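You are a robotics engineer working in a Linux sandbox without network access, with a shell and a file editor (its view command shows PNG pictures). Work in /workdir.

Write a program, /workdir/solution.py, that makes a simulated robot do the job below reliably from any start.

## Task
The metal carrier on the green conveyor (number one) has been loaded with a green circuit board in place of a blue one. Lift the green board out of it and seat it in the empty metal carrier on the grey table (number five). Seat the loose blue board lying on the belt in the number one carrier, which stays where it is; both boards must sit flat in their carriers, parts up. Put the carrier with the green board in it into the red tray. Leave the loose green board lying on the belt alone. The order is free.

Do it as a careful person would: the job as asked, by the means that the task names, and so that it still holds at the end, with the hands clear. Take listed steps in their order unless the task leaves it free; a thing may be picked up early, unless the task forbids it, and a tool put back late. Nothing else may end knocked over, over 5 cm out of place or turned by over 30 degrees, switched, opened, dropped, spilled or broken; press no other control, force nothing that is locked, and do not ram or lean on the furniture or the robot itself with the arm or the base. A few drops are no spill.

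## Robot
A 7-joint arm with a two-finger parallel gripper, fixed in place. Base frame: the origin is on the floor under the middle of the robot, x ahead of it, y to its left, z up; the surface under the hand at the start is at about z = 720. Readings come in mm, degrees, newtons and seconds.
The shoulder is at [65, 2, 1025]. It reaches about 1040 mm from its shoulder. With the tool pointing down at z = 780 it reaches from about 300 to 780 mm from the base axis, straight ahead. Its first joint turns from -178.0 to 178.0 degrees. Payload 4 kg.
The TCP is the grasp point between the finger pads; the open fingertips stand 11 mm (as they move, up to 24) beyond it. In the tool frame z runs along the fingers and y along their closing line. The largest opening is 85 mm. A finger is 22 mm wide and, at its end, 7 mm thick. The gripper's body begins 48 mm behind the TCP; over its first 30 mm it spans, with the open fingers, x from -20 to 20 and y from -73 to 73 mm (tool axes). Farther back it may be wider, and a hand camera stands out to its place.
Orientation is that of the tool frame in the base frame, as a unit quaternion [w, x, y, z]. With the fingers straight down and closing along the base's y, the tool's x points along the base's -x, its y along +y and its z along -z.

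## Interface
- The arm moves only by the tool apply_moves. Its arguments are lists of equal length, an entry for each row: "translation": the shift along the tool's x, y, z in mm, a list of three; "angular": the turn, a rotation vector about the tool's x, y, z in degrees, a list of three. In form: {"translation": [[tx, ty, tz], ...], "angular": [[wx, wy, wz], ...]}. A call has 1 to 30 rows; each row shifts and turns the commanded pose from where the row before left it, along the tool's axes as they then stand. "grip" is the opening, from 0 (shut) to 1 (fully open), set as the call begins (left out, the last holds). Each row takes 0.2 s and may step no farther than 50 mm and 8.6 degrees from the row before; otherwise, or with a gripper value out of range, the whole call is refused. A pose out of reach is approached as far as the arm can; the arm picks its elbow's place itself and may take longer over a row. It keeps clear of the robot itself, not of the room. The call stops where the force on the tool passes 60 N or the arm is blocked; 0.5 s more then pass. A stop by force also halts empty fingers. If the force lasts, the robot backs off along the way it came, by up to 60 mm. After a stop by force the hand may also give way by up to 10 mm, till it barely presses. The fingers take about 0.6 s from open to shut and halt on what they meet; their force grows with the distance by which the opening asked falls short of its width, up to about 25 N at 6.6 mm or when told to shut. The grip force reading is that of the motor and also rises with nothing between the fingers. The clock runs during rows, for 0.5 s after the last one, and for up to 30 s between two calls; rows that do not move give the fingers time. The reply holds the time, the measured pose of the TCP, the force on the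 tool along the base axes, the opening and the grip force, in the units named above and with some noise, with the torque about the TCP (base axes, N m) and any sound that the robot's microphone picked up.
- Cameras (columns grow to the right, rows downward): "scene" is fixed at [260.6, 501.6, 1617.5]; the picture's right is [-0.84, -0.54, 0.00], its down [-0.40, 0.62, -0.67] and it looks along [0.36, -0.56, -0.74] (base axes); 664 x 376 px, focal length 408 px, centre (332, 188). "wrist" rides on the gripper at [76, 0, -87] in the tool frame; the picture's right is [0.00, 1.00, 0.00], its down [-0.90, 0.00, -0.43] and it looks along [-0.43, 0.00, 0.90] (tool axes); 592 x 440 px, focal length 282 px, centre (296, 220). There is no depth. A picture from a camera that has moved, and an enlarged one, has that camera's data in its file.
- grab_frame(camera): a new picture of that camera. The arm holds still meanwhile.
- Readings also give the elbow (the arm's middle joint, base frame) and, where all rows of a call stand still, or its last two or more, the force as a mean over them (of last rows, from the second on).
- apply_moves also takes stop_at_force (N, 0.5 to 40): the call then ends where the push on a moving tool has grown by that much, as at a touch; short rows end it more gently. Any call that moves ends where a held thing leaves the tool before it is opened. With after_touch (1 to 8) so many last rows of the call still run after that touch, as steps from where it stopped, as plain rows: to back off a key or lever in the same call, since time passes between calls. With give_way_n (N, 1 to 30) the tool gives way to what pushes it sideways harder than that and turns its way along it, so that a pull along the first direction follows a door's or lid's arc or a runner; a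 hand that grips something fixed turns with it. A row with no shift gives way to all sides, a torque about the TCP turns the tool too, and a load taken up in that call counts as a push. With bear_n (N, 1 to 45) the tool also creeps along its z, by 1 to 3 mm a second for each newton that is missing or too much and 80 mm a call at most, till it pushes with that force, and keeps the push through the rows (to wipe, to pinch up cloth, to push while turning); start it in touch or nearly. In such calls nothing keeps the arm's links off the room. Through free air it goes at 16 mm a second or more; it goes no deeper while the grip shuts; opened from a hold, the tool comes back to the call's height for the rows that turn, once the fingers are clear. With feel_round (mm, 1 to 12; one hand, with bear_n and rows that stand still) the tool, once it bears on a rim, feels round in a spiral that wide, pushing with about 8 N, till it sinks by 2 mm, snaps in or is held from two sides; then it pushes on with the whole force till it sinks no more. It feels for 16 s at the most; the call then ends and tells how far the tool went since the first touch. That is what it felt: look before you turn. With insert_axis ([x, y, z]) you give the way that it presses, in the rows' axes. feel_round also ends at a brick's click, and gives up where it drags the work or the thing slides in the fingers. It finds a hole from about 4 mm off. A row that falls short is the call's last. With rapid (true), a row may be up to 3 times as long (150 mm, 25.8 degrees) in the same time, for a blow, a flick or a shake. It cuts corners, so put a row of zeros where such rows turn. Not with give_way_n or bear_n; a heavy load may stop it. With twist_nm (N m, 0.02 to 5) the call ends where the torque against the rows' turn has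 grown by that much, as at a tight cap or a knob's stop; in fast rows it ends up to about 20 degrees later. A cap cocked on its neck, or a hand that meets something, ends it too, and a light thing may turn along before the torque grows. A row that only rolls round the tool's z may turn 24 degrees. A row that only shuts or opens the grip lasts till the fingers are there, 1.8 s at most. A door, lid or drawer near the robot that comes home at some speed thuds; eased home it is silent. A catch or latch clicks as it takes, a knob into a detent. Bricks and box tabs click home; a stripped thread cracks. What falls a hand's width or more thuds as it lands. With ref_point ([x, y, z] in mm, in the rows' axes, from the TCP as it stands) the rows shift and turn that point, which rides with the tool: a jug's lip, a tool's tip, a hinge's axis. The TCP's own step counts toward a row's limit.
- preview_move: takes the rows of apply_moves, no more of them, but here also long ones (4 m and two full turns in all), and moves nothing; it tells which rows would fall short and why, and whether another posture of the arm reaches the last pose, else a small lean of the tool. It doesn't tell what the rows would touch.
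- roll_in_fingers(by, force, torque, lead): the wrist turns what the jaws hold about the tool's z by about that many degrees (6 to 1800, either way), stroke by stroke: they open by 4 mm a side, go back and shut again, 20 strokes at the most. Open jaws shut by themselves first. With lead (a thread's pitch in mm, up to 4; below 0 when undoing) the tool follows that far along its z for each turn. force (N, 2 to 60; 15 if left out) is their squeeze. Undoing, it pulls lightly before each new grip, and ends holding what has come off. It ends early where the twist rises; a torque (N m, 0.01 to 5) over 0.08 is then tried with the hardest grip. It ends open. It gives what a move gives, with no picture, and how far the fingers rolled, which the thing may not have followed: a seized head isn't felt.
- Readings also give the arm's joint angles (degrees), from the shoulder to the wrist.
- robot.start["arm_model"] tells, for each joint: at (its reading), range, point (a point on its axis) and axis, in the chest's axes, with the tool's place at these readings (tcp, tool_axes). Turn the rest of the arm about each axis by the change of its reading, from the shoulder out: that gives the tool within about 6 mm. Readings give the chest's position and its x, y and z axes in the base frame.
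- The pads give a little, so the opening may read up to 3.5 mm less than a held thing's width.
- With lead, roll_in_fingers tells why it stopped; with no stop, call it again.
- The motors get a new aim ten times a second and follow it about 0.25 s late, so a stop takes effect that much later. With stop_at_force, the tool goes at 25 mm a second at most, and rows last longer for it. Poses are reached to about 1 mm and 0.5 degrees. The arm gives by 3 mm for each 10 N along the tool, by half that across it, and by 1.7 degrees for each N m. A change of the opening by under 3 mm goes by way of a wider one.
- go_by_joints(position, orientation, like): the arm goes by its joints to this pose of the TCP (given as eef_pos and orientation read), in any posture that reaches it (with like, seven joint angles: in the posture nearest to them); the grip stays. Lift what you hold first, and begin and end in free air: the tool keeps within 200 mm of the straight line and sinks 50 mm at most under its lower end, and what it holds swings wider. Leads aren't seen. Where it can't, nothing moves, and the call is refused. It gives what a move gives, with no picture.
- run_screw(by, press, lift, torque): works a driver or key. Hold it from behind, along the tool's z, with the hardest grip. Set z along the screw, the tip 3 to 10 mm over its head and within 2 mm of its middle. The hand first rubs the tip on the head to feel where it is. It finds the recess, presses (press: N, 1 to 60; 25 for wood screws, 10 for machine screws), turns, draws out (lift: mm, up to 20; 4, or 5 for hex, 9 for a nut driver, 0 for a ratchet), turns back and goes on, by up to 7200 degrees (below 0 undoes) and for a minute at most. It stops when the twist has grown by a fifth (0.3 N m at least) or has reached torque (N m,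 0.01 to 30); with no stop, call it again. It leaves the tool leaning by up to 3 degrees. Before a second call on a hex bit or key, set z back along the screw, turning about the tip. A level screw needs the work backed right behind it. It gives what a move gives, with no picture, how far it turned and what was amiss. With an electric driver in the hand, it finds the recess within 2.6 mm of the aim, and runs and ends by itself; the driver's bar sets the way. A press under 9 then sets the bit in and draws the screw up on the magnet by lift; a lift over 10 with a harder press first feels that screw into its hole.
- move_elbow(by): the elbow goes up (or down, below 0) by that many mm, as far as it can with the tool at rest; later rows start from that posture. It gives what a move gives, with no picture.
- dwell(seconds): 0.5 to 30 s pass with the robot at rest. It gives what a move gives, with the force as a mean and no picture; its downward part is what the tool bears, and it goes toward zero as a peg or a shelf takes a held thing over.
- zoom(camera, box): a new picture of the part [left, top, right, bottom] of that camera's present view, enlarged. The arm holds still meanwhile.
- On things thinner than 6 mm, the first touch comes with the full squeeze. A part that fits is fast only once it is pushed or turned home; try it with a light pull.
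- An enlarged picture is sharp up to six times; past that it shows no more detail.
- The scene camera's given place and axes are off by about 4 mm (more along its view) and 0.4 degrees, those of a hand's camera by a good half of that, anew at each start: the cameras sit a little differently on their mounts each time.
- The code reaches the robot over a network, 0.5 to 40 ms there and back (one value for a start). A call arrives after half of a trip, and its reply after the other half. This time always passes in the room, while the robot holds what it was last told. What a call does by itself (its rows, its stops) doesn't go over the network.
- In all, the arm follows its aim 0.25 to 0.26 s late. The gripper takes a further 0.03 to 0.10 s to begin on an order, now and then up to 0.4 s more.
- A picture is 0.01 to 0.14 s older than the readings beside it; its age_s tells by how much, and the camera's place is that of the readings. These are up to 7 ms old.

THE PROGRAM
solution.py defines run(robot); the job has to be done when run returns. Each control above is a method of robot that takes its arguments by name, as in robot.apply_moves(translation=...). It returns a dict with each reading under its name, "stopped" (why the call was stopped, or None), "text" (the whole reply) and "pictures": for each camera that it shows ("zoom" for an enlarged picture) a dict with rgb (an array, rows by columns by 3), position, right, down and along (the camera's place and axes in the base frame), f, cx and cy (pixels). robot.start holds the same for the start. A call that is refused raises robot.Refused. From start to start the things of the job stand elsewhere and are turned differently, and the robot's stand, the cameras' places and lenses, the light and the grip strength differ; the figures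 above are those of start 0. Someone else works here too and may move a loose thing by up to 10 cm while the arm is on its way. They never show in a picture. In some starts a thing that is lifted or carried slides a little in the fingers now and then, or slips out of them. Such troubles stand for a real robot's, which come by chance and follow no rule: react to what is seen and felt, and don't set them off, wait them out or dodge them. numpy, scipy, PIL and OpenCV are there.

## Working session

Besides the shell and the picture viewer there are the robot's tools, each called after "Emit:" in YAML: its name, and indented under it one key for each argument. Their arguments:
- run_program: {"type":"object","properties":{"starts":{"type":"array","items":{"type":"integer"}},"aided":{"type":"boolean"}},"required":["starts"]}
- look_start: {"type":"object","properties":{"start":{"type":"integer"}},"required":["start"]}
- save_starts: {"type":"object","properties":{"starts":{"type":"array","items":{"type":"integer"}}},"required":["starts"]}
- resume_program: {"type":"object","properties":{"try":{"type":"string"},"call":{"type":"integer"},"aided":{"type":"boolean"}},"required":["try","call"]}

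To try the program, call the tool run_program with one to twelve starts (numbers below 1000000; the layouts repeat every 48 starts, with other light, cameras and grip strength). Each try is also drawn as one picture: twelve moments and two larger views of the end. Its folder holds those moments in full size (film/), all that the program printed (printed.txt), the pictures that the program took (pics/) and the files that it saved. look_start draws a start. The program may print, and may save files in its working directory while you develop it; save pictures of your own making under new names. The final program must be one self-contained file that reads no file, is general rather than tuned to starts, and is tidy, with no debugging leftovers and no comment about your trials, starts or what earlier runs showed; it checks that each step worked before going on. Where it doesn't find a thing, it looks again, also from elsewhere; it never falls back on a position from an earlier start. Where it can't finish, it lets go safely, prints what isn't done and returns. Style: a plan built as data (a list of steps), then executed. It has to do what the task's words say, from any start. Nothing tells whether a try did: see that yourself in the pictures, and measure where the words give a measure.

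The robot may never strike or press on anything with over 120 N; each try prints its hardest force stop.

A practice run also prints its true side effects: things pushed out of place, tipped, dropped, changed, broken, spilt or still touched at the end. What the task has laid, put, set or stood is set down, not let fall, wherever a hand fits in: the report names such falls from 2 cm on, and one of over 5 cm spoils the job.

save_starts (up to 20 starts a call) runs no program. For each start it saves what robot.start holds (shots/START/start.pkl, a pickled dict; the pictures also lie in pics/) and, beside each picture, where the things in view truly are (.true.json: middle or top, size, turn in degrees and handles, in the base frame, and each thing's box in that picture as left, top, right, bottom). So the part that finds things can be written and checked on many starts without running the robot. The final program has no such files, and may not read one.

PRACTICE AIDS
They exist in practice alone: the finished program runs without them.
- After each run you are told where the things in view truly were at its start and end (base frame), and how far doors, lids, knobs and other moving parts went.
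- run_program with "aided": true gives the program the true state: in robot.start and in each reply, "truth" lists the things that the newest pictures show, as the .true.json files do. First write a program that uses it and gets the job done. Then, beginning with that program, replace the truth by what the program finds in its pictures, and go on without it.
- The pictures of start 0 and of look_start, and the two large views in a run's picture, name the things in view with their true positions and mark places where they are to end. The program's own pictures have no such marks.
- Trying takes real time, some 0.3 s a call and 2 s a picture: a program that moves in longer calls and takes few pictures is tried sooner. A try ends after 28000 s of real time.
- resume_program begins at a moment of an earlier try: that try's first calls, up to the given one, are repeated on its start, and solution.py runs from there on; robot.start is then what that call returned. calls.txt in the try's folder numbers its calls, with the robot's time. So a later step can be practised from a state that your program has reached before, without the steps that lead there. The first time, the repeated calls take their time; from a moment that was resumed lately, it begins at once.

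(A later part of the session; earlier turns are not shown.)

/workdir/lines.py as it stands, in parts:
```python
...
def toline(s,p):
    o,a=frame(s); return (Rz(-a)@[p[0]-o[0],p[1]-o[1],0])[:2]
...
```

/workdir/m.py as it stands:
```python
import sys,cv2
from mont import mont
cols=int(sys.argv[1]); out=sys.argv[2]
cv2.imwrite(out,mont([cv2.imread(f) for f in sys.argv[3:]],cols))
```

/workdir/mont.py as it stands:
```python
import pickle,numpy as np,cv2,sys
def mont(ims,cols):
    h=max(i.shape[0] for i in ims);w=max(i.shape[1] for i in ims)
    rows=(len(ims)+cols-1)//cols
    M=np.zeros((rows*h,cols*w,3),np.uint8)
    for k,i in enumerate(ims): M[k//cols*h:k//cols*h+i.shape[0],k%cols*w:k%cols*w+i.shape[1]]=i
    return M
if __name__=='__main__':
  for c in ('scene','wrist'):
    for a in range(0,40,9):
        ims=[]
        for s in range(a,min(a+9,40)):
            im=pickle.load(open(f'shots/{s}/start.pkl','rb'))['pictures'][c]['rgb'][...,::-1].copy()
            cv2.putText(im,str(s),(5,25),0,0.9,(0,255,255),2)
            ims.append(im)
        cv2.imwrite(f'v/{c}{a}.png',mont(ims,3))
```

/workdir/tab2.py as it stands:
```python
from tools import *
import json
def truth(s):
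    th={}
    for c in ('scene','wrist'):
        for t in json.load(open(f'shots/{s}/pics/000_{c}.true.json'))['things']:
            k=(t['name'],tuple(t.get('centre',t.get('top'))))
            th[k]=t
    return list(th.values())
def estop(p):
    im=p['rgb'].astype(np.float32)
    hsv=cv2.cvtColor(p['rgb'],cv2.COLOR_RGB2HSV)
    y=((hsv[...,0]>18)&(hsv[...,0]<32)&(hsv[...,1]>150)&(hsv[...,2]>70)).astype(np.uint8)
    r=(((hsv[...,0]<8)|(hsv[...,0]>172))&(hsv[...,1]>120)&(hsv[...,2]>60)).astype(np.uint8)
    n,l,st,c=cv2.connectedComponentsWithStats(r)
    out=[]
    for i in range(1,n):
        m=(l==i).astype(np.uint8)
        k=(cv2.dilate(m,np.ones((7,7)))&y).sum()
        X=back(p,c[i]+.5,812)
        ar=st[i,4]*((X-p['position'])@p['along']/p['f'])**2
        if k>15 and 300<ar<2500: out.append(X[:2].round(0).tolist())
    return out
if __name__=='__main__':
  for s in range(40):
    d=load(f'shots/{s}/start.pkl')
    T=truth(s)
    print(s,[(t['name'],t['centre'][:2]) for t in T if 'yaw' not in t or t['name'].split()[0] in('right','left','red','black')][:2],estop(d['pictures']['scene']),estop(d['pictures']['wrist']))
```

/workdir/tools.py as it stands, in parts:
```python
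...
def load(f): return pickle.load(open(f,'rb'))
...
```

```bash
cd /workdir; cut -c1-330 runs/006_start0/printed.txt | head -50; cat shots/3/pics/000_wrist.true.json | head -c 1500
```

```text
joints t 6.8 [ 450.2    0.  1080.2] err [0.2 0.  0.2] [ 0.1 -0.1  0. ] F [0.8, -0.3, -0.3] g 85.3 0.0 q [52.0, 18.9, 72.3, 89.6, -18.2, 84.6, 21.1] el [154.9, 105.4, 1420.4] None
clock: 6.8
eef_pos: [450.2, 0.0, 1080.2]
orientation: [-0.001, 1.0, 0.0, 0.001]
contact_force: [0.8, -0.3, -0.3]
torque: [-0.01, 0.0, 0.0]
grip_width: 85.3
grip_force: 0.0
joint angles: [52.0, 18.9, 72.3, 89.6, -18.2, 84.6, 21.1]
elbow: [154.9, 105.4, 1420.4]
chest position: [-0.3, -0.2, 1024.8]
chest axes: [[1.0, 0.0, 0.0], [0.0, 1.0, 0.0], [0.0, 0.0, 1.0]]
go t 8.6 [ 649.9    1.4 1020.7] err [-0.1  1.4  0.7] [0.  0.3 0. ] F [0.8, 0.0, 1.2] g 85.3 0.0 q [34.7, 34.6, 60.2, 82.2, -39.5, 62.9, 29.0] el [264.8, 131.8, 1369.6] None
go t 10.4 [849.2   0.2 992.5] err [-0.8  0.2  2.5] [-0.3  0.3 -0.3] F [0.2, -0.6, -0.5] g 85.3 0.0 q [20.5, 52.8, 52.5, 57.0, -53.8, 53.6, 26.4] el [379.9, 110.2, 1273.6] None
go t 11.1 [849.2  -0.2 981. ] err [-0.8 -0.2  1. ] [-0.2  0.1 -0.2] F [0.0, 0.7, 0.4] g 85.3 0.1 q [20.6, 53.1, 51.6, 58.6, -54.4, 51.6, 27.7] el [382.8, 110.8, 1272.2] None
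go t 11.8 [848.7  -0.9 968.5] err [-1.3 -0.9  0.5] [-0.2  0.1 -0.2] F [0.3, -0.1, -0.3] g 85.3 0.1 q [20.9, 53.8, 51.8, 60.1, -56.0, 50.4, 29.2] el [383.6, 112.3, 1271.0] None
go t 12.6 [849.9   0.1 965.3] err [-0.1  0.1 -0.7] [-0.3  0.2 -0.2] F [-0.4, -0.4, 0.1] g 85.3 0.1 q [20.9, 54.1, 51.7, 60.0, -56.1, 50.2, 29.2] el [383.3, 115.9, 1268.3] None
go t 13.3 [849.6  -0.3 963.1] err [-0.4 -0.3 -0.9] [-0.2  0.2 -0.2] F [0.1, 0.1, 0.7] g 85.3 0.0 q [20.9, 54.1, 51.5, 60.2, -56.2, 49.9, 29.4] el [381.3, 116.8, 1268.3] None
go t 14.0 [849.3  -0.3 962. ] err [-0.7 -0.3  0. ] [-0.2  0.2 -0.2] F [-0.3, -0.5, 0.2] g 85.3 0.1 q [20.9, 54.2, 51.4, 60.4, -56.2, 49.7, 29.5] el [381.3, 116.8, 1268.3] None
go t 14.7 [849.6  -0.4 959.4] err [-0.4 -0.4 -0.6] [-0.2  0.2 -0.2] F [-0.4, 0.1, -0.4] g 85.3 0.1 q [20.9, 54.3, 51.3, 60.6, -56.3, 49.4, 29.7] el [382.9, 112.7, 1266.0] None

go t 15.6 [850.5   0.4 980.8] err [0.5 0.4 0.8] [-0.3  0.1 -0.2] F [0.2, 0.3, -0.2] g 85.3 0.0 q [20.6, 53.4, 52.0, 58.2, -54.8, 52.0, 27.6] el [383.1, 113.2, 1271.3] None
go t 16.3 [850.4   1.5 970.1] err [0.4 1.5 2.1] [-0.2  0.1 -0.2] F [-0.2, -0.7, 0.8] g 85.3 0.1 q [20.8, 53.8, 51.3, 59.4, -55.2, 50.5, 28.4] el [383.8, 113.8, 1267.3] None
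go t 17.0 [849.8   0.5 967.4] err [-0.2  0.5  1.4] [-0.2  0.1 -0.2] F [-0.3, 0.4, -0.4] g 85.3 0.0 q [20.7, 53.8, 51.1, 59.7, -55.3, 50.2, 28.7] el [383.8, 113.8, 1267.3] None
go t 17.8 [849.3   1.4 965.1] err [-0.7  1.4  1.1] [-0.2  0.2 -0.2] F [0.0, 0.0, 0.0] g 85.3 0.0 q [20.8, 53.8, 51.0, 60.1, -55.4, 49.8, 28.9] el [380.6, 116.8, 1270.5] None
go t 18.5 [849.9   0.4 962.9] err [-0.1  0.4  0.9] [-0.2  0.2 -0.2] F [-0.2, 0.0, 0.2] g 85.3 0.0 q [20.7, 54.0, 50.8, 60.1, -55.5, 49.6, 29.0] el [381.7, 117.4, 1265.6] None
go t 19.2 [850.    0.5 961.6] err [0.  0.5 1.6] [-0.2  0.1 -0.2] F [0.3, 1.0, 0.0] g 85.3 0.1 q [20.7, 54.1, 50.7, 60.3, -55.6, 49.4, 29.1] el [381.7, 117.4, 1265.6] None

go t 20.1 [851.    0.7 981.5] err [1.  0.7 1.5] [-0.3  0.1 -0.2] F [-0.7, 0.3, -0.2] g 85.3 0.0 q [20.7, 53.6, 52.5, 57.9, -55.1, 52.3, 27.5] el [381.2, 113.5, 1272.7] None
go t 20.8 [850.1   0.9 969.7] err [0.1 0.9 1.7] [-0.2 -0.  -0.2] F [-0.1, -0.5, 0.7] g 85.3 0.0 q [20.9, 53.8, 51.6, 59.6, -55.7, 50.4, 28.8] el [381.5, 115.3, 1269.7] None
go t 21.6 [850.6  -0.  966.6] err [ 0.6 -0.   0.6] [-0.2  0.2 -0.2] F [-0.9, 0.1, 0.0] g 85.3 0.1 q [20.7, 54.1, 51.5, 59.6, -55.7, 50.3, 28.8] el [382.5, 112.6, 1267.0] None
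go t 22.3 [851.1  -0.8 964.9] err [ 1.1 -0.8  0.9] [-0.2  0.1 -0.2] F [-0.7, 0.3, -0.3] g 85.3 0.1 q [20.6, 54.2, 51.3, 59.6, -55.8, 50.1, 29.0] el [386.7, 113.2, 1268.6] None
go t 23.0 [849.6  -0.1 962.8] err [-0.4 -0.1  0.8] [-0.2  0.2 -0.2] F [-0.2, 0.3, -0.4] g 85.3 0.1 q [20.8, 54.0, 51.2, 60.3, -55.9, 49.7, 29.3] el [386.1, 112.2, 1268.2] None
go t 23.7 [849.3  -0.4 960.3] err [-0.7 -0.4  0.3] [-0.2  0.2 -0.2] F [0.1, -0.3, -0.8] g 85.3 0.0 q [20.8, 54.2, 51.0, 60.5, -56.0, 49.4, 29.5] el [384.4, 118.8, 1267.5] None

go t 24.5 [849.4  -0.5 967.9] err [-0.6 -0.5 -0.1] [-0.2  0.1 -0.2] F [0.6, 0.3, 0.2] g 85.3 0.1 q [20.7, 53.8, 51.3, 59.8, -55.5, 50.2, 28.8] el [379.4, 113.8, 1270.1] None
go t 26.6 [850.1  -0.9 961.1] err [ 0.1 -0.9  1.1] [-0.2  0.2 -0.2] F [0.3, 0.6, 0.3] g 85.3 0.2 q [20.6, 54.1, 50.8, 60.3, -55.8, 49.4, 29.4] el [384.9, 111.6, 1268.4] None
go t 27.3 [849.9  -0.8 968.4] err [-0.1 -0.8  0.4] [-0.2  0.1 -0.2] F [0.0, 0.2, -0.3] g 85.3 0.1 q [20.6, 53.7, 51.1, 59.6, -55.2, 50.3, 28.7] el [381.5, 112.7, 1270.8] None
go t 29.4 [849.9  -0.4 960. ] err [-0.1 -0.4  0. ] [-0.2  0.2 -0.2] F [0.3, 0.3, -0.1] g 85.3 0.0 q [20.6, 54.1, 50.6, 60.4, -55.6, 49.2, 29.3] el [385.7, 113.6, 1266.2] None
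go t 30.2 [848.9  -1.  969.2] err [-1.1 -1.   1.2] [-0.2  0.1 -0.2] F [-0.3, 0.3, -0.4] g 85.3 0.0 q [20.6, 53.5, 50.9, 59.9, -54.9, 50.1, 28.7] el [384.0, 110.9, 1272.9] None
go t 32.3 [849.4   0.3 961. ] err [-0.6  0.3  1. ] [-0.2  0.2 -0.2] F [0.6, -0.1, 0.1] g 85.3 0.0 q [20.9, 54.2, 51.3, 60.5, -56.2, 49.5, 29.5] el [381.8, 115.3, 1266.3] None

go t 33.0 [850.5   1.  968.4] err [0.5 1.  0.4] [-0.3  0.2 -0.3] F [-0.6, 0.6, -0.2] g 85.3 0.1 q [20.9, 53.9, 51.7, 59.5, -55.6, 50.5, 28.6] el [383.4, 117.4, 1267.6] None
go t 35.2 [849.    0.3 960.1] err [-1.   0.3  0.1] [-0.2  0.2 -0.2] F [0.1, 0.4, -0.4] g 85.3 0.1 q [20.9, 54.1, 51.0, 60.7, -56.0, 49.3, 29.5] el [385.5, 114.9, 1268.3] None
go t 35.9 [848.4   0.1 968.1] err [-1.6  0.1  0.1] [-0.3  0.2 -0.2] F [0.8, -0.3, -1.2] g 85.3 0.2 q [20.9, 53.6, 51.3, 60.1, -55.4, 50.1, 29.0] el [382.9, 117.8, 1269.7] None
go t 38.0 [848.1  -0.  960.7] err [-1.9 -0.   0.7] [-0.2  0.1 -0.2] F [-0.4, 0.0, 0.3] g 85.3 0.1 q [20.9, 53.9, 50.8, 61.0, -55.8, 49.1, 29.6] el [384.4, 115.6, 1268.6] None
go t 38.9 [848.9   0.  968.4] err [-1.1  0.   0.4] [-0.3  0.1 -0.2] F [0.9, -0.4, 0.3] g 85.3 0.0 q [20.8, 53.6, 51.1, 60.0, -55.2, 50.1, 28.8] el [381.6, 112.3, 1269.5] None
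go t 41.0 [848.9  -0.7 960.7] err [-1.1 -0.7  0.7] [-0.1  0.2 -0.3] F [-0.6, 0.6, -0.2] g 85.3 0.1 q [20.6, 53.9, 50.5, 60.7, -55.5, 49.1, 29.4] el [383.0, 114.4, 1270.9] None

go t 41.8 [849.   -0.7 961.2] err [-1.  -0.7  1.2] [-0.1  0.1 -0.3] F [-0.7, 0.3, 0.0] g 85.3 0.1 q [20.6, 53.9, 50.5, 60.6, -55.5, 49.2, 29.4] el [383.0, 114.4, 1270.9] None
{"time_s": 0.0, "things": [{"name": "circuit board", "centre": [853.0, -158.0, 878.0], "size": [62.0, 94.0, 13.0], "yaw": -90.0, "tilt": 0, "foot_top_z": [872.0, 885.0], "box": [163, 370, 210, 412]}, {"name": "seat of the number five carrier", "top": [474.0, -57.0, 743.0], "size": [64.0, 96.0], "yaw": 62.0}, {"name": "circuit board", "centre": [879.0, 111.0, 857.0], "size": [62.0, 94.0, 13.0], "yaw": -126.0, "tilt": 0, "foot_top_z": [850.0, 863.0], "box": [317, 365, 379, 408]}, {"name": "seat of the number one carrier", "top": [853.0, -158.0, 873.0], "size": [64.0, 96.0], "yaw": -90.0}, {"name": "number five board carrier", "centre": [474.0, -57.0, 733.0], "size": [68.0, 100.0, 26.0], "yaw": 62.0, "tilt": 0, "foot_top_z": [720.0, 746.0], "box": [208, 94, 279, 178]}, {"name": "reject tray", "top": [501.0, -303.0, 723.0], "size": [148.0, 108.0], "yaw": 73.0}, {"name": "left switch lead", "centre": [674.0, 67.0, 853.0], "corners": [[696.0, 41.0, 893.0], [689.0, 116.0, 818.0], [689.0, 116.0, 818.0], [665.0, 45.0, 871.0]], "top_z": 893.0, "box": [308, 283, 357, 329]}, {"name": "left cylinder cable", "centre": [682.0, 109.0, 851.0], "corners": [[690.0, 141.0, 874.0], [673.0, 143.0, 873.0], [694.0, 53.0, 818.0], [694.0, 53.0, 818.0]], "top_z": 875.0, "box": [319, 289, 390, 317]}, {"name": "black stop button", "centre": [500.0, 130.0, 779.0], "handles": [[500.0, 130.0, 785.0]], "moves": "slides", "axis": [0.0, 0.0, -1.0], "now": -0.0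, "shut_open": [0.0, 5.0], "box": [365, 153, 382, 1
```

```bash
cd /workdir; python3 - <<'E'
from lines import *
for s in range(40):
    d=load(f'shots/{s}/start.pkl'); print(s,d['eef_pos'],toline(s,d['eef_pos']).round(),d['joint angles'],d['pictures']['wrist']['f'],d['pictures']['scene']['f'])
E
python3 m.py 3 v/a.png shots/1/pics/000_scene.png shots/36/pics/000_scene.png shots/11/pics/000_scene.png shots/1/pics/000_wrist.png shots/36/pics/000_wrist.png shots/11/pics/000_wrist.png; grep -rn -i "preview" runs/*/solution.py | head; grep -n "row" runs/005_start0/printed.txt | cut -c1-500 | head
```

```text
0 [375.9, -16.7, 1145.3] [-219. -502.] [109.0, -33.8, 65.9, 89.5, 31.5, 103.5, 140.8] 282.1 408.5
1 [454.1, -73.2, 1101.0] [-191. -508.] [43.7, 31.7, 93.0, 84.5, -31.9, 96.3, -134.0] 282.1 441.6
2 [408.4, -158.3, 1131.7] [-187. -543.] [0.8, 9.6, 31.6, 81.3, -5.0, 90.5, -149.7] 282.1 489.6
3 [477.9, 21.2, 1087.9] [-117. -114.] [-42.5, 36.2, -84.5, 80.2, 36.2, 94.6, 142.7] 282.1 516.5
4 [358.2, -114.3, 1190.4] [-237. -549.] [0.0, 0.8, 21.8, 79.2, -0.3, 100.0, -158.3] 282.1 413.8
5 [426.2, -172.7, 1138.0] [-169. -408.] [-3.5, 12.9, 29.2, 76.2, -6.2, 92.5, -148.1] 282.1 402.4
6 [420.9, 80.7, 1152.0] [-174.  -54.] [133.1, -28.5, 84.4, 80.3, 29.0, 101.2, 136.6] 282.1 419.0
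7 [422.6, 94.8, 1084.9] [-172. -240.] [-19.4, 12.4, -42.4, 88.7, 8.4, 82.0, 156.5] 282.1 374.7
8 [298.5, -229.1, 1185.7] [-296. -364.] [-26.2, 2.4, 19.1, 78.6, -0.8, 99.2, -134.8] 282.1 405.7
9 [523.3, 146.3, 1092.1] [ -72. -339.] [-7.3, 30.3, -45.9, 66.1, 21.3, 91.6, 146.2] 282.1 452.1
10 [441.6, 242.0, 1064.0] [-153.    7.] [17.9, 21.1, -21.3, 78.6, 7.6, 81.6, 140.9] 282.1 483.2
11 [430.7, -160.9, 1130.9] [-227. -195.] [-1.1, 12.8, 29.9, 77.7, -6.3, 91.2, -149.7] 282.1 516.5
12 [373.4, -285.9, 1156.8] [-222. -721.] [-32.4, 15.3, 14.8, 68.5, -3.9, 96.6, -133.8] 282.1 341.5
13 [331.4, 178.0, 1132.2] [-264. -357.] [24.3, 1.7, -9.1, 89.0, 0.3, 89.3, 146.6] 282.1 456.8
14 [376.5, 4.3, 1191.2] [-218. -131.] [115.7, -32.6, 64.8, 80.4, 31.6, 111.5, 137.7] 282.1 431.8
15 [378.4, 332.7, 1120.8] [-217. -102.] [46.8, 20.3, 1.1, 67.7, -0.4, 92.0, 134.2] 282.1 460.4
16 [351.3, 274.1, 1155.0] [-244. -211.] [43.0, 11.9, -0.2, 73.0, 0.0, 95.1, 136.9] 282.1 516.5
17 [482.0, 56.7, 1100.0] [-113.  -78.] [-33.9, 29.7, -71.2, 76.8, 28.0, 92.4, 146.5] 282.1 492.0
18 [351.5, -296.5, 1104.7] [-244. -532.] [-27.9, 14.3, 23.9, 80.1, -5.7, 86.9, -128.5] 282.1 492.6
19 [371.0, -271.4, 1163.0] [-224. -406.] [-32.7, 13.8, 12.0, 69.3, -2.9, 97.2, -136.0] 282.1 393.3
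20 [275.4, 256.4, 1182.9] [-370. -129.] [50.5, 3.3, 0.8, 78.1, 0.0, 98.7, 130.3] 282.1 454.5
21 [376.0, -11.3, 1178.9] [-219. -246.] [106.9, -27.4, 69.3, 83.0, 26.6, 105.6, 147.7] 282.1 428.0
22 [455.4, 62.0, 1102.4] [-140.  -73.] [-34.2, 22.3, -64.2, 81.2, 20.0, 88.8, 151.3] 282.1 380.2
23 [360.2, 108.3, 1176.3] [-235. -277.] [3.9, 1.5, -16.2, 81.2, 0.4, 97.4, 160.0] 282.1 456.2
24 [451.3, 303.0, 1085.6] [-144.  168.] [33.3, 25.7, -7.5, 66.2, 3.2, 88.2, 139.9] 282.1 422.7
25 [369.3, -255.4, 1151.2] [-226. -690.] [-27.8, 11.9, 15.9, 74.0, -3.2, 94.5, -137.0] 282.1 388.4
26 [390.5, 310.3, 1111.7] [-204.   75.] [43.4, 19.3, 0.6, 70.8, -0.2, 89.9, 137.1] 282.1 366.0
27 [373.2, 51.4, 1164.8] [-222.  -84.] [116.2, -26.2, 70.7, 85.8, 25.3, 102.2, 138.1] 282.1 425.0
28 [368.0, -79.8, 1145.4] [-227. -515.] [-8.1, 0.3, 6.7, 88.0, 0.0, 91.7, -165.2] 282.1 360.4
29 [373.2, 47.5, 1150.0] [-222. -388.] [114.1, -25.8, 71.3, 88.6, 24.7, 99.2, 139.5] 282.1 475.4
30 [367.6, 79.8, 1152.5] [-227. -355.] [116.3, -21.0, 74.6, 88.0, 20.3, 97.3, 140.0] 282.1 516.5
31 [374.1, 39.7, 1143.3] [-221.  -95.] [114.1, -28.0, 70.1, 89.9, 26.5, 99.3, 138.2] 282.1 511.2
32 [424.5, 167.5, 1178.6] [-170.   32.] [0.2, 15.5, -35.4, 66.9, 9.0, 100.2, 147.1] 282.1 432.4
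33 [447.8, 104.5, 1111.6] [-147. -130.] [-26.2, 21.1, -61.0, 79.4, 18.3, 89.9, 146.9] 282.1 457.4
34 [329.3, 181.9, 1168.4] [-316. -303.] [24.7, 2.0, -9.5, 82.1, 0.3, 95.9, 145.8] 282.1 388.0
35 [428.7, -166.2, 1125.3] [-166. -401.] [-2.1, 12.8, 29.6, 78.6, -6.3, 90.2, -148.9] 282.1 499.9
36 [410.4, -207.7, 1141.2] [-185. -593.] [-11.5, 13.0, 26.1, 75.1, -5.7, 93.1, -143.3] 282.1 454.3
37 [238.0, -291.5, 1146.7] [-357. -426.] [-58.3, 3.7, 0.5, 84.2, 0.0, 92.1, -121.2] 282.1 365.3
38 [417.5, 192.8, 1101.3] [-178.  -42.] [-2.0, 17.0, -41.8, 80.7, 11.3, 86.5, 140.7] 282.1 394.5
39 [334.0, 173.6, 1190.4] [-261.  -61.] [31.5, 2.0, -0.6, 78.0, 0.0, 100.0, 147.9] 282.1 430.5
runs/004_start0/solution.py:62:    print(robot.preview_move(translation=[[-477,-31,270]],angular=[[0,0,0]])['text'])
5:go t 12.6 [401.2  30.9 730.8] err [ 1.2  0.9 15.8] [-0.1 -0.   0.1] F [0.3, 0.3, 0.9] g 85.3 0.1 q [154.8, -47.3, 142.5, 127.8, 68.0, 28.7, -67.5] el [344.3, -115.9, 1311.8] stopped in row 14: the force on the tool changed by as much as was asked; the commanded pose now lies on the row's line, as far along as the tool got
21:go t 18.2 [401.2  28.5 737. ] err [ 1.2 -1.5 22. ] [-0.  -0.1 -0. ] F [0.4, 0.3, 1.2] g 68.2 0.1 q [153.3, -46.9, 140.8, 127.8, 67.0, 30.0, -66.8] el [340.1, -120.1, 1317.2] stopped in row 12: the force on the tool changed by as much as was asked; the commanded pose now lies on the row's line, as far along as the tool got
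25:go t 22.8 [399.   30.1 740.1] err [-1.   0.1 25.1] [0. 0. 0.] F [-0.3, 0.2, 0.2] g 54.5 0.1 q [152.9, -46.6, 139.7, 128.2, 67.1, 30.7, -66.9] el [338.5, -125.2, 1314.2] stopped in row 8: the force on the tool changed by as much as was asked; the commanded pose now lies on the row's line, as far along as the tool got
29:go t 28.4 [401.1  28.4 744.3] err [ 1.1 -1.6 29.3] [-0.1 -0.   0. ] F [-1.3, -0.5, 0.7] g 12.7 0.0 q [151.6, -46.5, 138.1, 127.7, 66.1, 32.0, -65.7] el [333.4, -128.0, 1317.5] stopped in row 5: the force on the tool changed by as much as was asked; the commanded pose now lies on the row's line, as far along as the tool got
33:go t 32.8 [400.5  28.9 743.7] err [ 0.5 -1.1 28.7] [0. 0. 0.] F [-0.5, -0.8, 1.0] g 0.0 19.8 q [151.4, -46.8, 137.7, 127.8, 66.6, 32.2, -66.2] el [335.7, -130.8, 1315.1] stopped in row 5: the force on the tool changed by as much as was asked; the commanded pose now lies on the row's line, as far along as the tool got
37:go t 40.4 [400.8  29.5 733.7] err [ 0.8 -0.5 18.7] [ 0.1 -0.   0. ] F [0.0, 0.8, 0.5] g 85.1 0.0 q [165.8, -44.2, 158.5, 145.0, 148.8, 29.3, -149.3] el [345.4, -54.8, 1329.0] stopped in row 12: the force on the tool changed by as much as was asked; the commanded pose now lies on the row's line, as far along as the tool got
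52:go t 43.8 [401.   29.3 745.2] err [ 1.  -0.7 -4.8] [-0.1 -0.  -0.2] F [0.4, -0.7, 0.5] g 70.2 0.6 q [168.9, -40.6, 162.8, 145.0, 152.4, 25.4, -153.5] el [331.0, -37.2, 1345.3] stopped in row 1: the held thing left the tool; the commanded pose is now the measured one
53:go t 45.4 [401.   29.5 739.4] err [ 1.  -0.5 24.4] [0.1 0.1 0. ] F [-0.7, -0.5, 1.2] g 68.7 0.6 q [172.3, -41.2, 167.6, 144.9, 159.8, 25.0, -160.8] el [336.4, -16.6, 1341.6] stopped in row 6: the force on the tool changed by as much as was asked; the commanded pose now lies on the row's line, as far along as the tool got
57:go t 50.0 [401.1  29.5 742.5] err [ 1.1 -0.5 27.5] [0. 0. 0.] F [-0.3, -0.6, 0.5] g 54.6 0.0 q [172.0, -40.5, 166.9, 144.9, 158.3, 24.6, -159.6] el [333.8, -17.1, 1347.1] stopped in row 5: the force on the tool changed by as much as was asked; the commanded pose now lies on the row's line, as far along as the tool got
61:go t 53.9 [400.   28.8 746.3] err [ 0.  -1.2 31.3] [-0.   0.   0.1] F [0.1, -0.4, 0.8] g 12.9 0.0 q [175.1, -39.1, 171.3, 145.0, 164.0, 22.8, -165.6] el [327.8, -4.4, 1351.0] stopped in row 4: the force on the tool changed by as much as was asked; the commanded pose now lies on the row's line, as far along as the tool got
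```

View /workdir/v/a.png

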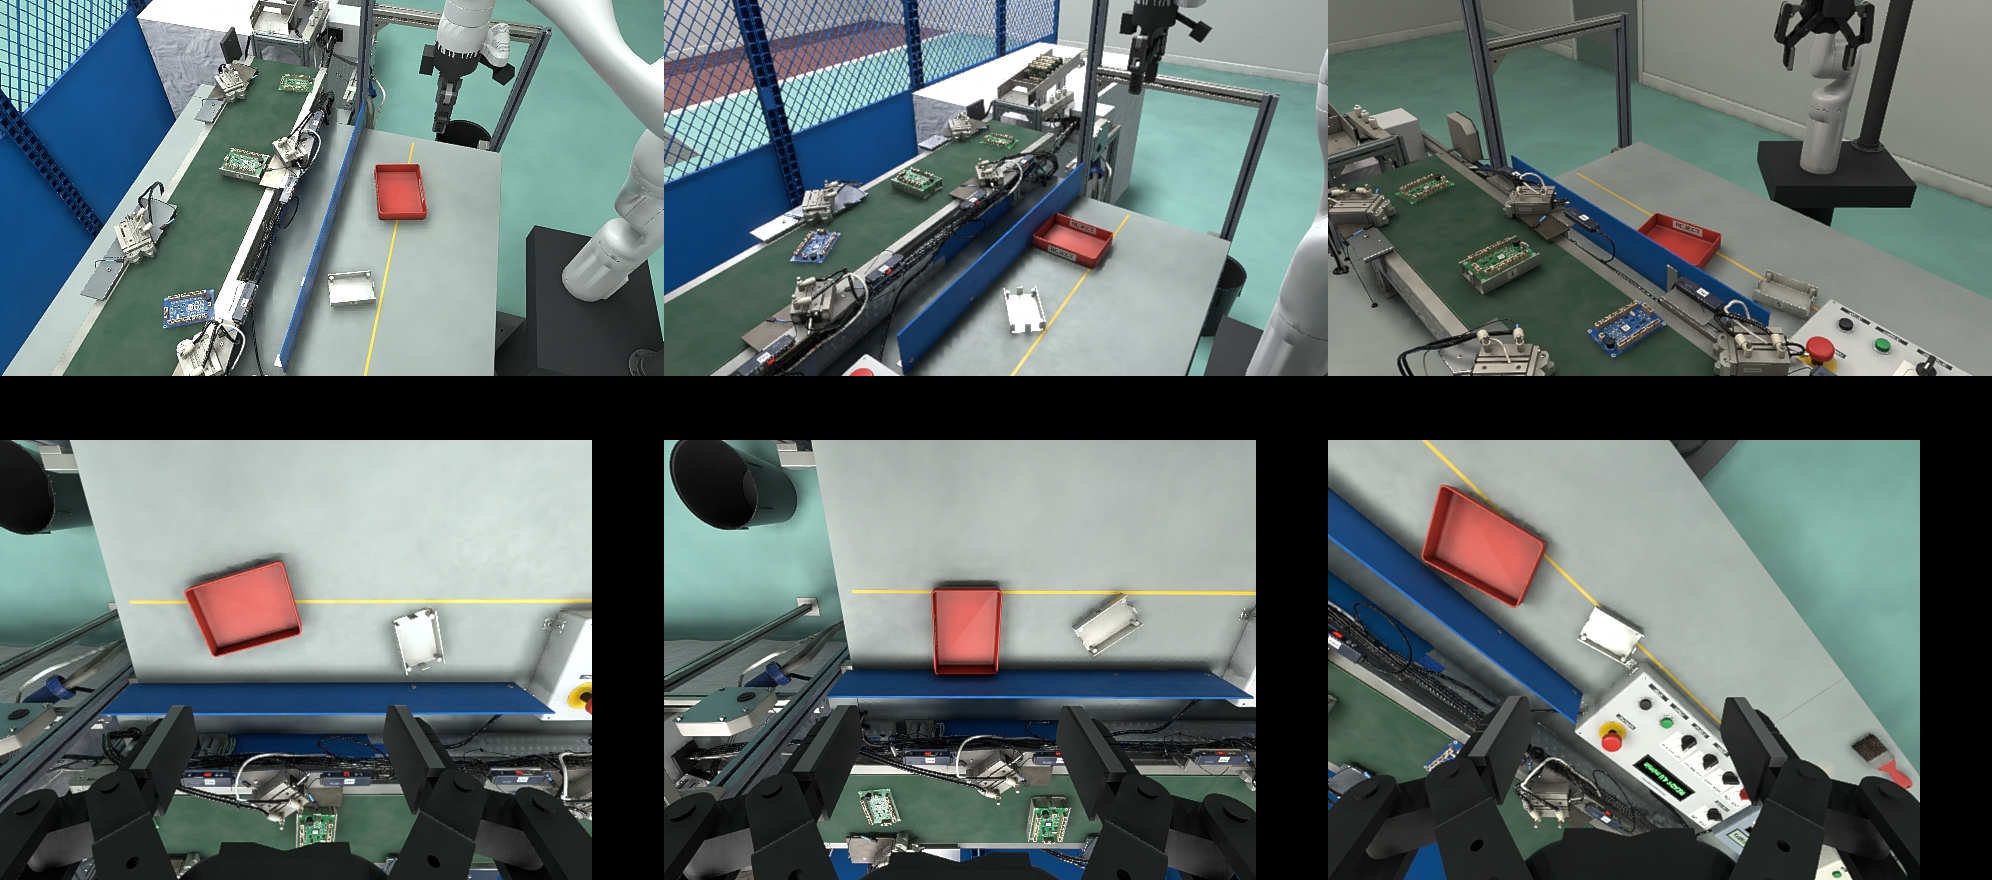

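```bash
cd /workdir; cat > src/a_geo.py <<'E'
import itertools
from collections import namedtuple

import cv2
import numpy as np
from scipy import fft
from scipy.optimize import least_squares
from scipy.spatial.transform import Rotation

# ---------------------------------------------------------------- poses (4 x 4, mm and degrees)


def shift(x=0.0, y=0.0, z=0.0):
    pose = np.eye(4)
    pose[:3, 3] = x, y, z
    return pose


def turn(x=0.0, y=0.0, z=0.0):
    pose = np.eye(4)
    pose[:3, :3] = cv2.Rodrigues(np.radians([x, y, z], dtype=float))[0]
    return pose


def flat(x, y, z, yaw):
    return shift(x, y, z) @ turn(z=yaw)


def inv(pose):
    return np.linalg.inv(pose)


def put(pose, points):
    return np.asarray(points, float) @ pose[:3, :3].T + pose[:3, 3]


def angle_of(vector):
    return np.degrees(np.arctan2(vector[1], vector[0]))


def yaw_of(pose):
    return angle_of(pose[:2, 1]) - 90


def tilt_of(pose):
    return np.degrees(np.arccos(min(1.0, abs(pose[2, 2]))))


def wrap(angle, period=360):
    return (angle + period / 2) % period - period / 2


def twist(pose):
    return Rotation.from_matrix(pose[:3, :3]).as_rotvec(degrees=True)


def apart(a, b):
    return np.linalg.norm(a[:2, 3] - b[:2, 3])


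def between(a, b, share):
    pose = a @ turn(*(share * twist(inv(a) @ b)))
    pose[:3, 3] = a[:3, 3] + share * (b[:3, 3] - a[:3, 3])
    return pose


def cuboid(x, y, z):
    return np.array(list(itertools.product(x, y, z)), float)


E
cat > src/b_models.py <<'E'
# ---------------------------------------------------------------- the parts
# A part's frame lies in the middle of its underside. An edge is a row of: a point, the normal
# towards the brighter side, and the direction from which the edge can be seen.

UP = np.array([0.0, 0.0, 1.0])
Model = namedtuple('Model', 'edges tone signed size period')


def rectangle(x, y, z, sx, sy, bright=1, facing=0, pitch=1.5, corner=0.4):
    rows = []
    for nx, ny, depth, length in (1, 0, sx, sy), (-1, 0, sx, sy), (0, 1, sy, sx), (0, -1, sy, sx):
        half, out = length / 2 - corner, np.array([nx, ny, 0.0])
        for run in np.linspace(-half, half, max(2, round(2 * half / pitch))):
            point = (x, y, z) + out * depth / 2 + (ny * run, nx * run, 0)
            rows.append([*point, *(-bright * out), *(facing * out if facing else UP)])
    return np.array(rows)


def circle(x, y, z, diameter, bright=1, pitch=1.0):
    angles = np.linspace(0, 2 * np.pi, round(np.pi * diameter / pitch), endpoint=False)
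    out = np.column_stack([np.cos(angles), np.sin(angles), 0 * angles])
    return np.hstack([(x, y, z) + out * diameter / 2, -bright * out, 0 * out + UP])


def mirrored(x, y):
    return list(itertools.product((-x, x), (-y, y)))


SOCKETS = ([(-23.5, y, 5.8, 9.65) for y in (-31, -19.45, -7.9, 3.6, 17.2, 30.5)]
           + [(24.5, y, 5.8, 22.15) for y in (-22, 1.55, 26)]
           + [(-9.5, 40.1, 9.65, 5.8), (1, 40.1, 9.65, 5.8), (-3, -40, 7.25, 5.8)])
CHIPS = [(6, 22, 3.9, 10.2), (-5, 13, 3.9, 6.2), (-15, 10, 3.9, 6.2), (9, 10.5, 3.9, 6.2)]
BOARD_EDGES = np.vstack(
    [rectangle(x, y, 11, sx, sy) for x, y, sx, sy in SOCKETS]
    + [rectangle(x, y, 11, sx - 1.6, sy - 1.6, -1) for x, y, sx, sy in SOCKETS]
    + [rectangle(x, y, 3.2, sx, sy, -1) for x, y, sx, sy in CHIPS]
    + [circle(x, y, 1.6, 5.4, pitch=0.6) for x, y in mirrored(27.5, 43.5)]
    + [rectangle(1, -3, 3.2, 9.2, 9.2), circle(12, -37, 11, 13, -1)])
RIM_EDGES = np.vstack([rectangle(x, 0, 26, 2, 100, pitch=2) for x in (-33, 33)]
                      + [rectangle(0, y, 26, 12.8, 2, pitch=0.7) for y in (-49, 49)])
POST_EDGES = np.vstack([circle(x, y, 23, 8) for x, y in mirrored(27, 42)])
TRAY_EDGES = np.vstack([rectangle(0, 0, 35, 160, 120, facing=-1, pitch=3, corner=9),
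                        rectangle(0, 0, 0, 160, 120, facing=1, pitch=3, corner=9)])

BOARD = Model(BOARD_EDGES, (1, 0, 0), True, (62, 94, 12), 360)
CARRIER = Model(np.vstack([RIM_EDGES, POST_EDGES]), (0.3, 0.4, 0.3), False, (68, 100, 26), 180)
RIM = CARRIER._replace(edges=RIM_EDGES)
TRAY = Model(TRAY_EDGES, (1, -0.5, -0.5), True, (160, 120, 35), 180)
SEAT, TRAY_FLOOR = 23.0, 3.0


def outline(model):
    x, y, z = model.size
    return cuboid((-x / 2, x / 2), (-y / 2, y / 2), (0, z))


E
cat > src/d_vision.py <<'E'
# ---------------------------------------------------------------- seeing


class View:
    """A picture, its camera, and what the hand and its load hide of it."""

    def __init__(self, picture, mount=np.eye(4), screens=()):
        self.rgb = np.ascontiguousarray(picture['rgb'], np.uint8)
        self.given = np.eye(4)
        self.given[:3] = np.column_stack([picture[k] for k in ('right', 'down', 'along', 'position')])
        self.pose = self.given @ mount
        self.f, self.centre = picture['f'], np.array([picture['cx'], picture['cy']]) - 0.5
        self.free = np.zeros(self.rgb.shape[:2], np.float32)
        self.free[2:-2, 2:-2] = 1
        for corners in screens:
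            cv2.fillConvexPoly(self.free, cv2.convexHull(self.project(corners).astype(np.int32)), 0)

    def project(self, points, camera=None):
        local = put(inv(self.pose if camera is None else camera), points)
        return self.centre + self.f * local[..., :2] / np.maximum(local[..., 2:], 5)

    def ground(self, pixels, z):
        rays = np.insert((np.asarray(pixels) - self.centre) / self.f, 2, 1, axis=-1) @ self.pose[:3, :3].T
        return self.pose[:3, 3] + rays * (z - self.pose[2, 3]) / rays[..., 2:]

    def scale(self, pose):
        return self.f / max(50.0, (inv(self.pose) @ pose)[2, 3])

    def tone(self, model, blur):
        return cv2.GaussianBlur(self.rgb @ np.float32(model.tone), (0, 0), blur)

    def sample(self, image, pixels):
        where = np.float32(pixels).reshape(len(pixels), -1, 2)
        return cv2.remap(image, where, None, cv2.INTER_LINEAR).reshape(pixels.shape[:-1] + image.shape[2:])

    def shows(self, points):
        return self.sample(self.free, self.project(points)) > 0.99

    def facing(self, model, pose):
        eye = put(inv(pose), self.pose[:3, 3])
        return model.edges[((eye - model.edges[:, :3]) * model.edges[:, 6:]).sum(1) > 0]


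def sweep(view, model, guess, reach, swing, grain, allowed=None):
    """Match the model's edges to the picture within reach and swing of a guess; the best poses first."""
    size = fft.next_fast_len(int(2 * (reach + np.hypot(*model.size[:2]) / 2) / grain) + 4)
    axis = (np.arange(size) - size // 2) * grain
    plane = np.dstack([*np.meshgrid(axis, axis), np.zeros((size, size))])
    image = view.tone(model, max(0.4, 0.5 * grain * view.scale(guess)))
    order = 1 if model.signed else 2
    layers = {}
    for z in np.unique(model.edges[:, 2]):
        pixels = view.project(put(guess, plane + z * UP))
        gy, gx = np.gradient(cv2.GaussianBlur(view.sample(image, pixels), (0, 0), 0.7))
        clear = cv2.erode(view.sample(view.free, pixels), np.ones((3, 3))) > 0.99
        layers[z] = fft.fft2(clear * ((gx + 1j * gy) / np.sqrt(gx ** 2 + gy ** 2 + 9)) ** order)
    best, yaws = np.full((size, size), -1.0), np.zeros((size, size))
    count = int(np.ceil(min(swing, model.period / 2) / (2.2 * grain)))
    for yaw in np.linspace(-1, 1, 2 * count + 1) * min(swing, model.period / 2):
        edges, spin, total = view.facing(model, guess @ turn(z=yaw)), np.exp(1j * np.radians(yaw)), 0
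        for z in np.unique(edges[:, 2]):
            layer = edges[edges[:, 2] == z]
            spots = (layer[:, 0] + 1j * layer[:, 1]) * spin / grain
            stamp = np.zeros((size, size), np.complex64)
            np.add.at(stamp, (np.rint(spots.imag).astype(int), np.rint(spots.real).astype(int)),
                      ((layer[:, 3] + 1j * layer[:, 4]) * spin) ** order)
            total = total + layers[z] * fft.fft2(stamp).conj()
        score = fft.ifft2(total).real / len(edges)
        yaws[score > best] = yaw
        best = np.maximum(best, score)
    best[np.abs(plane).max(-1) > reach] = -1
    if allowed:
        best[~allowed(put(guess, plane))] = -1
    found = []
    while len(found) < 3 and best.max() > 0:
        row, column = np.unravel_index(best.argmax(), best.shape)
        found.append((best[row, column], guess @ flat(axis[column], axis[row], 0, yaws[row, column])))
        best[np.hypot(*np.meshgrid(axis - axis[column], axis - axis[row])) < 50] = -1
    return found


Trace = namedtuple('Trace', 'points pixels normals weights')


def trace(view, model, pose, span):
    """For each edge point in sight, the picture's edge within a span (mm) across it."""
    edges = view.facing(model, pose)
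    edges = edges[view.shows(put(pose, edges[:, :3]))]
    if len(edges) < 20:
        return None
    points, normals = edges[:, :3], edges[:, 3:6]
    pixels = view.project(put(pose, points))
    along = view.project(put(pose, points + np.cross(normals, UP))) - pixels
    across = along[:, ::-1] * (1, -1) / np.linalg.norm(along, axis=1, keepdims=True)
    wide = max(1.2, span * view.scale(pose))
    steps = np.arange(-round(2 * wide) - 2, round(2 * wide) + 3) / 2
    lines = pixels[:, None] + steps[:, None] * across[:, None]
    image = view.tone(model, 0.7)
    slope = view.sample(image, lines + across[:, None] / 2) - view.sample(image, lines - across[:, None] / 2)
    slope = slope if model.signed else np.abs(slope)
    left, middle, right = slope[:, :-2], slope[:, 1:-1], slope[:, 2:]
    merit = np.sqrt(np.maximum(middle, 0)) * ((middle >= left) & (middle > right)) * np.exp(-(steps[1:-1] / wide) ** 2)
    peak = np.arange(len(points)), merit.argmax(1)
    left, middle, right = left[peak], middle[peak], right[peak]
    offset = steps[1:-1][peak[1]] + np.clip((right - left) / np.maximum(2 * middle - left - right, 1e-6), -1, 1) / 4
    weights = (merit[peak] > 0) * middle ** 2 / (middle ** 2 + 16)
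    return Trace(points, pixels + offset[:, None] * across, across, weights)


def misfit(view, traced, pose, camera=None):
    return ((view.project(put(pose, traced.points), camera) - traced.pixels) * traced.normals).sum(1)


def nudge(values):
    x, y, yaw, z, roll, pitch = np.pad(values, (0, 6 - len(values)))
    return shift(x, y, z) @ turn(roll, pitch, yaw)


def fit(view, model, pose, freedom=3, spans=(1.5, 1.0, 0.6, 0.5)):
    """Settle a pose on the picture's edges. Gives the share of them that agree, and the pose."""
    for span in spans:
        traced = trace(view, model, pose, span)
        if traced is None:
            return 0.0, pose
        tight = max(0.4, 0.3 * span * view.scale(pose))
        step = least_squares(lambda v: np.r_[traced.weights * misfit(view, traced, pose @ nudge(v)), 0.3 * v],
                             np.zeros(freedom), loss='cauchy', f_scale=tight, max_nfev=8).x
        pose = pose @ nudge(step)
    close = np.abs(misfit(view, traced, pose)) < max(0.6, 0.2 * view.scale(pose))
    return float(np.mean(close * traced.weights)), pose


E
cat > dev.py <<'E'
import glob,pickle,time,json,os
def build(skip=()):
    return ''.join(open(f).read() for f in sorted(glob.glob('/workdir/src/[a-y]_*.py')) if os.path.basename(f)[0] not in skip)
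exec(build())
from mont import mont
def load(f): return pickle.load(open(f,'rb'))
def overlay(view,model,pose,k=2,col=(255,0,255),im=None,crop=False):
    if im is None:
        im=cv2.resize(view.rgb,None,fx=k,fy=k,interpolation=cv2.INTER_CUBIC)
        m=cv2.resize(view.free,None,fx=k,fy=k)<.5; im[m]=im[m]//2+np.uint8([0,0,60])
    uv=(view.project(put(pose,view.facing(model,pose)[:,:3]))+.5)*k-.5
    for u in uv: cv2.circle(im,(int(u[0]*16),int(u[1]*16)),10,col,-1,cv2.LINE_AA,4)
    if crop:
        a=np.maximum(uv.min(0)-30,0).astype(int);b=(uv.max(0)+30).astype(int); im=im[a[1]:b[1],a[0]:b[0]]
    return im
def save(f,im): cv2.imwrite(f,im[...,::-1])
def P(p): return f"({p[0,3]:.2f} {p[1,3]:.2f} {p[2,3]:.2f} yaw {wrap(yaw_of(p)):.2f} tilt {tilt_of(p):.2f})"
E
cat > t1.py <<'E'
from dev import *
ims=[]
for f,m,g in (('z_c1',BOARD,flat(853,-48,873,-90)),('z_c1b',BOARD,flat(853,-48,873,-90)),('z_bl',BOARD,flat(805,259,851,-40)),('z_c5',CARRIER,flat(541,173,720,-34)),('z_c5b',CARRIER,flat(541,173,720,-34)),('z_c1',RIM,flat(853,-48,850,-90))):
    v=View(load(f'runs/004_start0/{f}.pkl'))
    t=time.time();c=sweep(v,m,g,15,180,1.25);t1=time.time()
    c2=sweep(v,m,c[0][1],4,4,.5);t2=time.time()
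    q,p=fit(v,m,c2[0][1]);t3=time.time()
    q6,p6=fit(v,m,p,6)
    print(f,round(c[0][0],2),P(c[0][1]),round(c2[0][0],2),P(c2[0][1]),round(q,2),P(p),round(q6,2),P(p6),np.round([t1-t,t2-t1,t3-t2],2))
    ims.append(overlay(v,m,p6 if m is BOARD else p,2,crop=True))
save('v/a.png',mont(ims,3))
E
python3 t1.py
```

```text
z_c1 0.4 (855.50 -46.75 873.00 yaw -90.00 tilt 0.00) 0.8 (856.00 -47.25 873.00 yaw -90.00 tilt 0.00) 0.61 (855.68 -47.22 873.00 yaw -90.24 tilt 0.00) 0.85 (855.39 -47.20 874.27 yaw -90.26 tilt 0.14) [0.08 0.04 0.02]
z_c1b 0.43 (853.00 -45.50 873.00 yaw -90.00 tilt 0.00) 0.84 (854.00 -45.00 873.00 yaw -90.00 tilt 0.00) 0.84 (853.80 -45.10 873.00 yaw -90.07 tilt 0.00) 0.85 (853.81 -45.09 872.92 yaw -90.07 tilt 0.05) [0.08 0.04 0.02]
z_bl 0.41 (806.61 260.92 851.00 yaw 140.00 tilt 0.00) 0.73 (806.22 261.24 851.00 yaw 140.00 tilt 0.00) 0.82 (806.15 261.47 851.00 yaw 139.47 tilt 0.00) 0.85 (806.06 261.42 851.64 yaw 139.47 tilt 0.10) [0.08 0.04 0.02]
z_c5 0.67 (541.70 174.04 720.00 yaw -34.00 tilt 0.00) 0.91 (542.81 173.89 720.00 yaw -34.00 tilt 0.00) 0.86 (543.03 173.94 720.00 yaw -34.21 tilt 0.00) 0.86 (542.98 173.94 719.98 yaw -34.20 tilt 0.15) [0.04 0.03 0.02]
z_c5b 0.68 (543.43 174.37 720.00 yaw -34.00 tilt 0.00) 0.84 (542.74 174.24 720.00 yaw -34.00 tilt 0.00) 0.74 (542.97 174.41 720.00 yaw -34.35 tilt 0.00) 0.85 (542.75 174.31 719.38 yaw -34.21 tilt 0.40) [0.04 0.03 0.02]
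z_c1 0.74 (856.75 -49.25 850.00 yaw -90.00 tilt 0.00) 0.94 (855.75 -47.25 850.00 yaw -90.00 tilt 0.00) 0.43 (855.36 -47.14 850.00 yaw -90.22 tilt 0.00) 0.99 (855.44 -47.29 851.61 yaw -90.26 tilt 0.37) [0.03 0.02 0.03]
```

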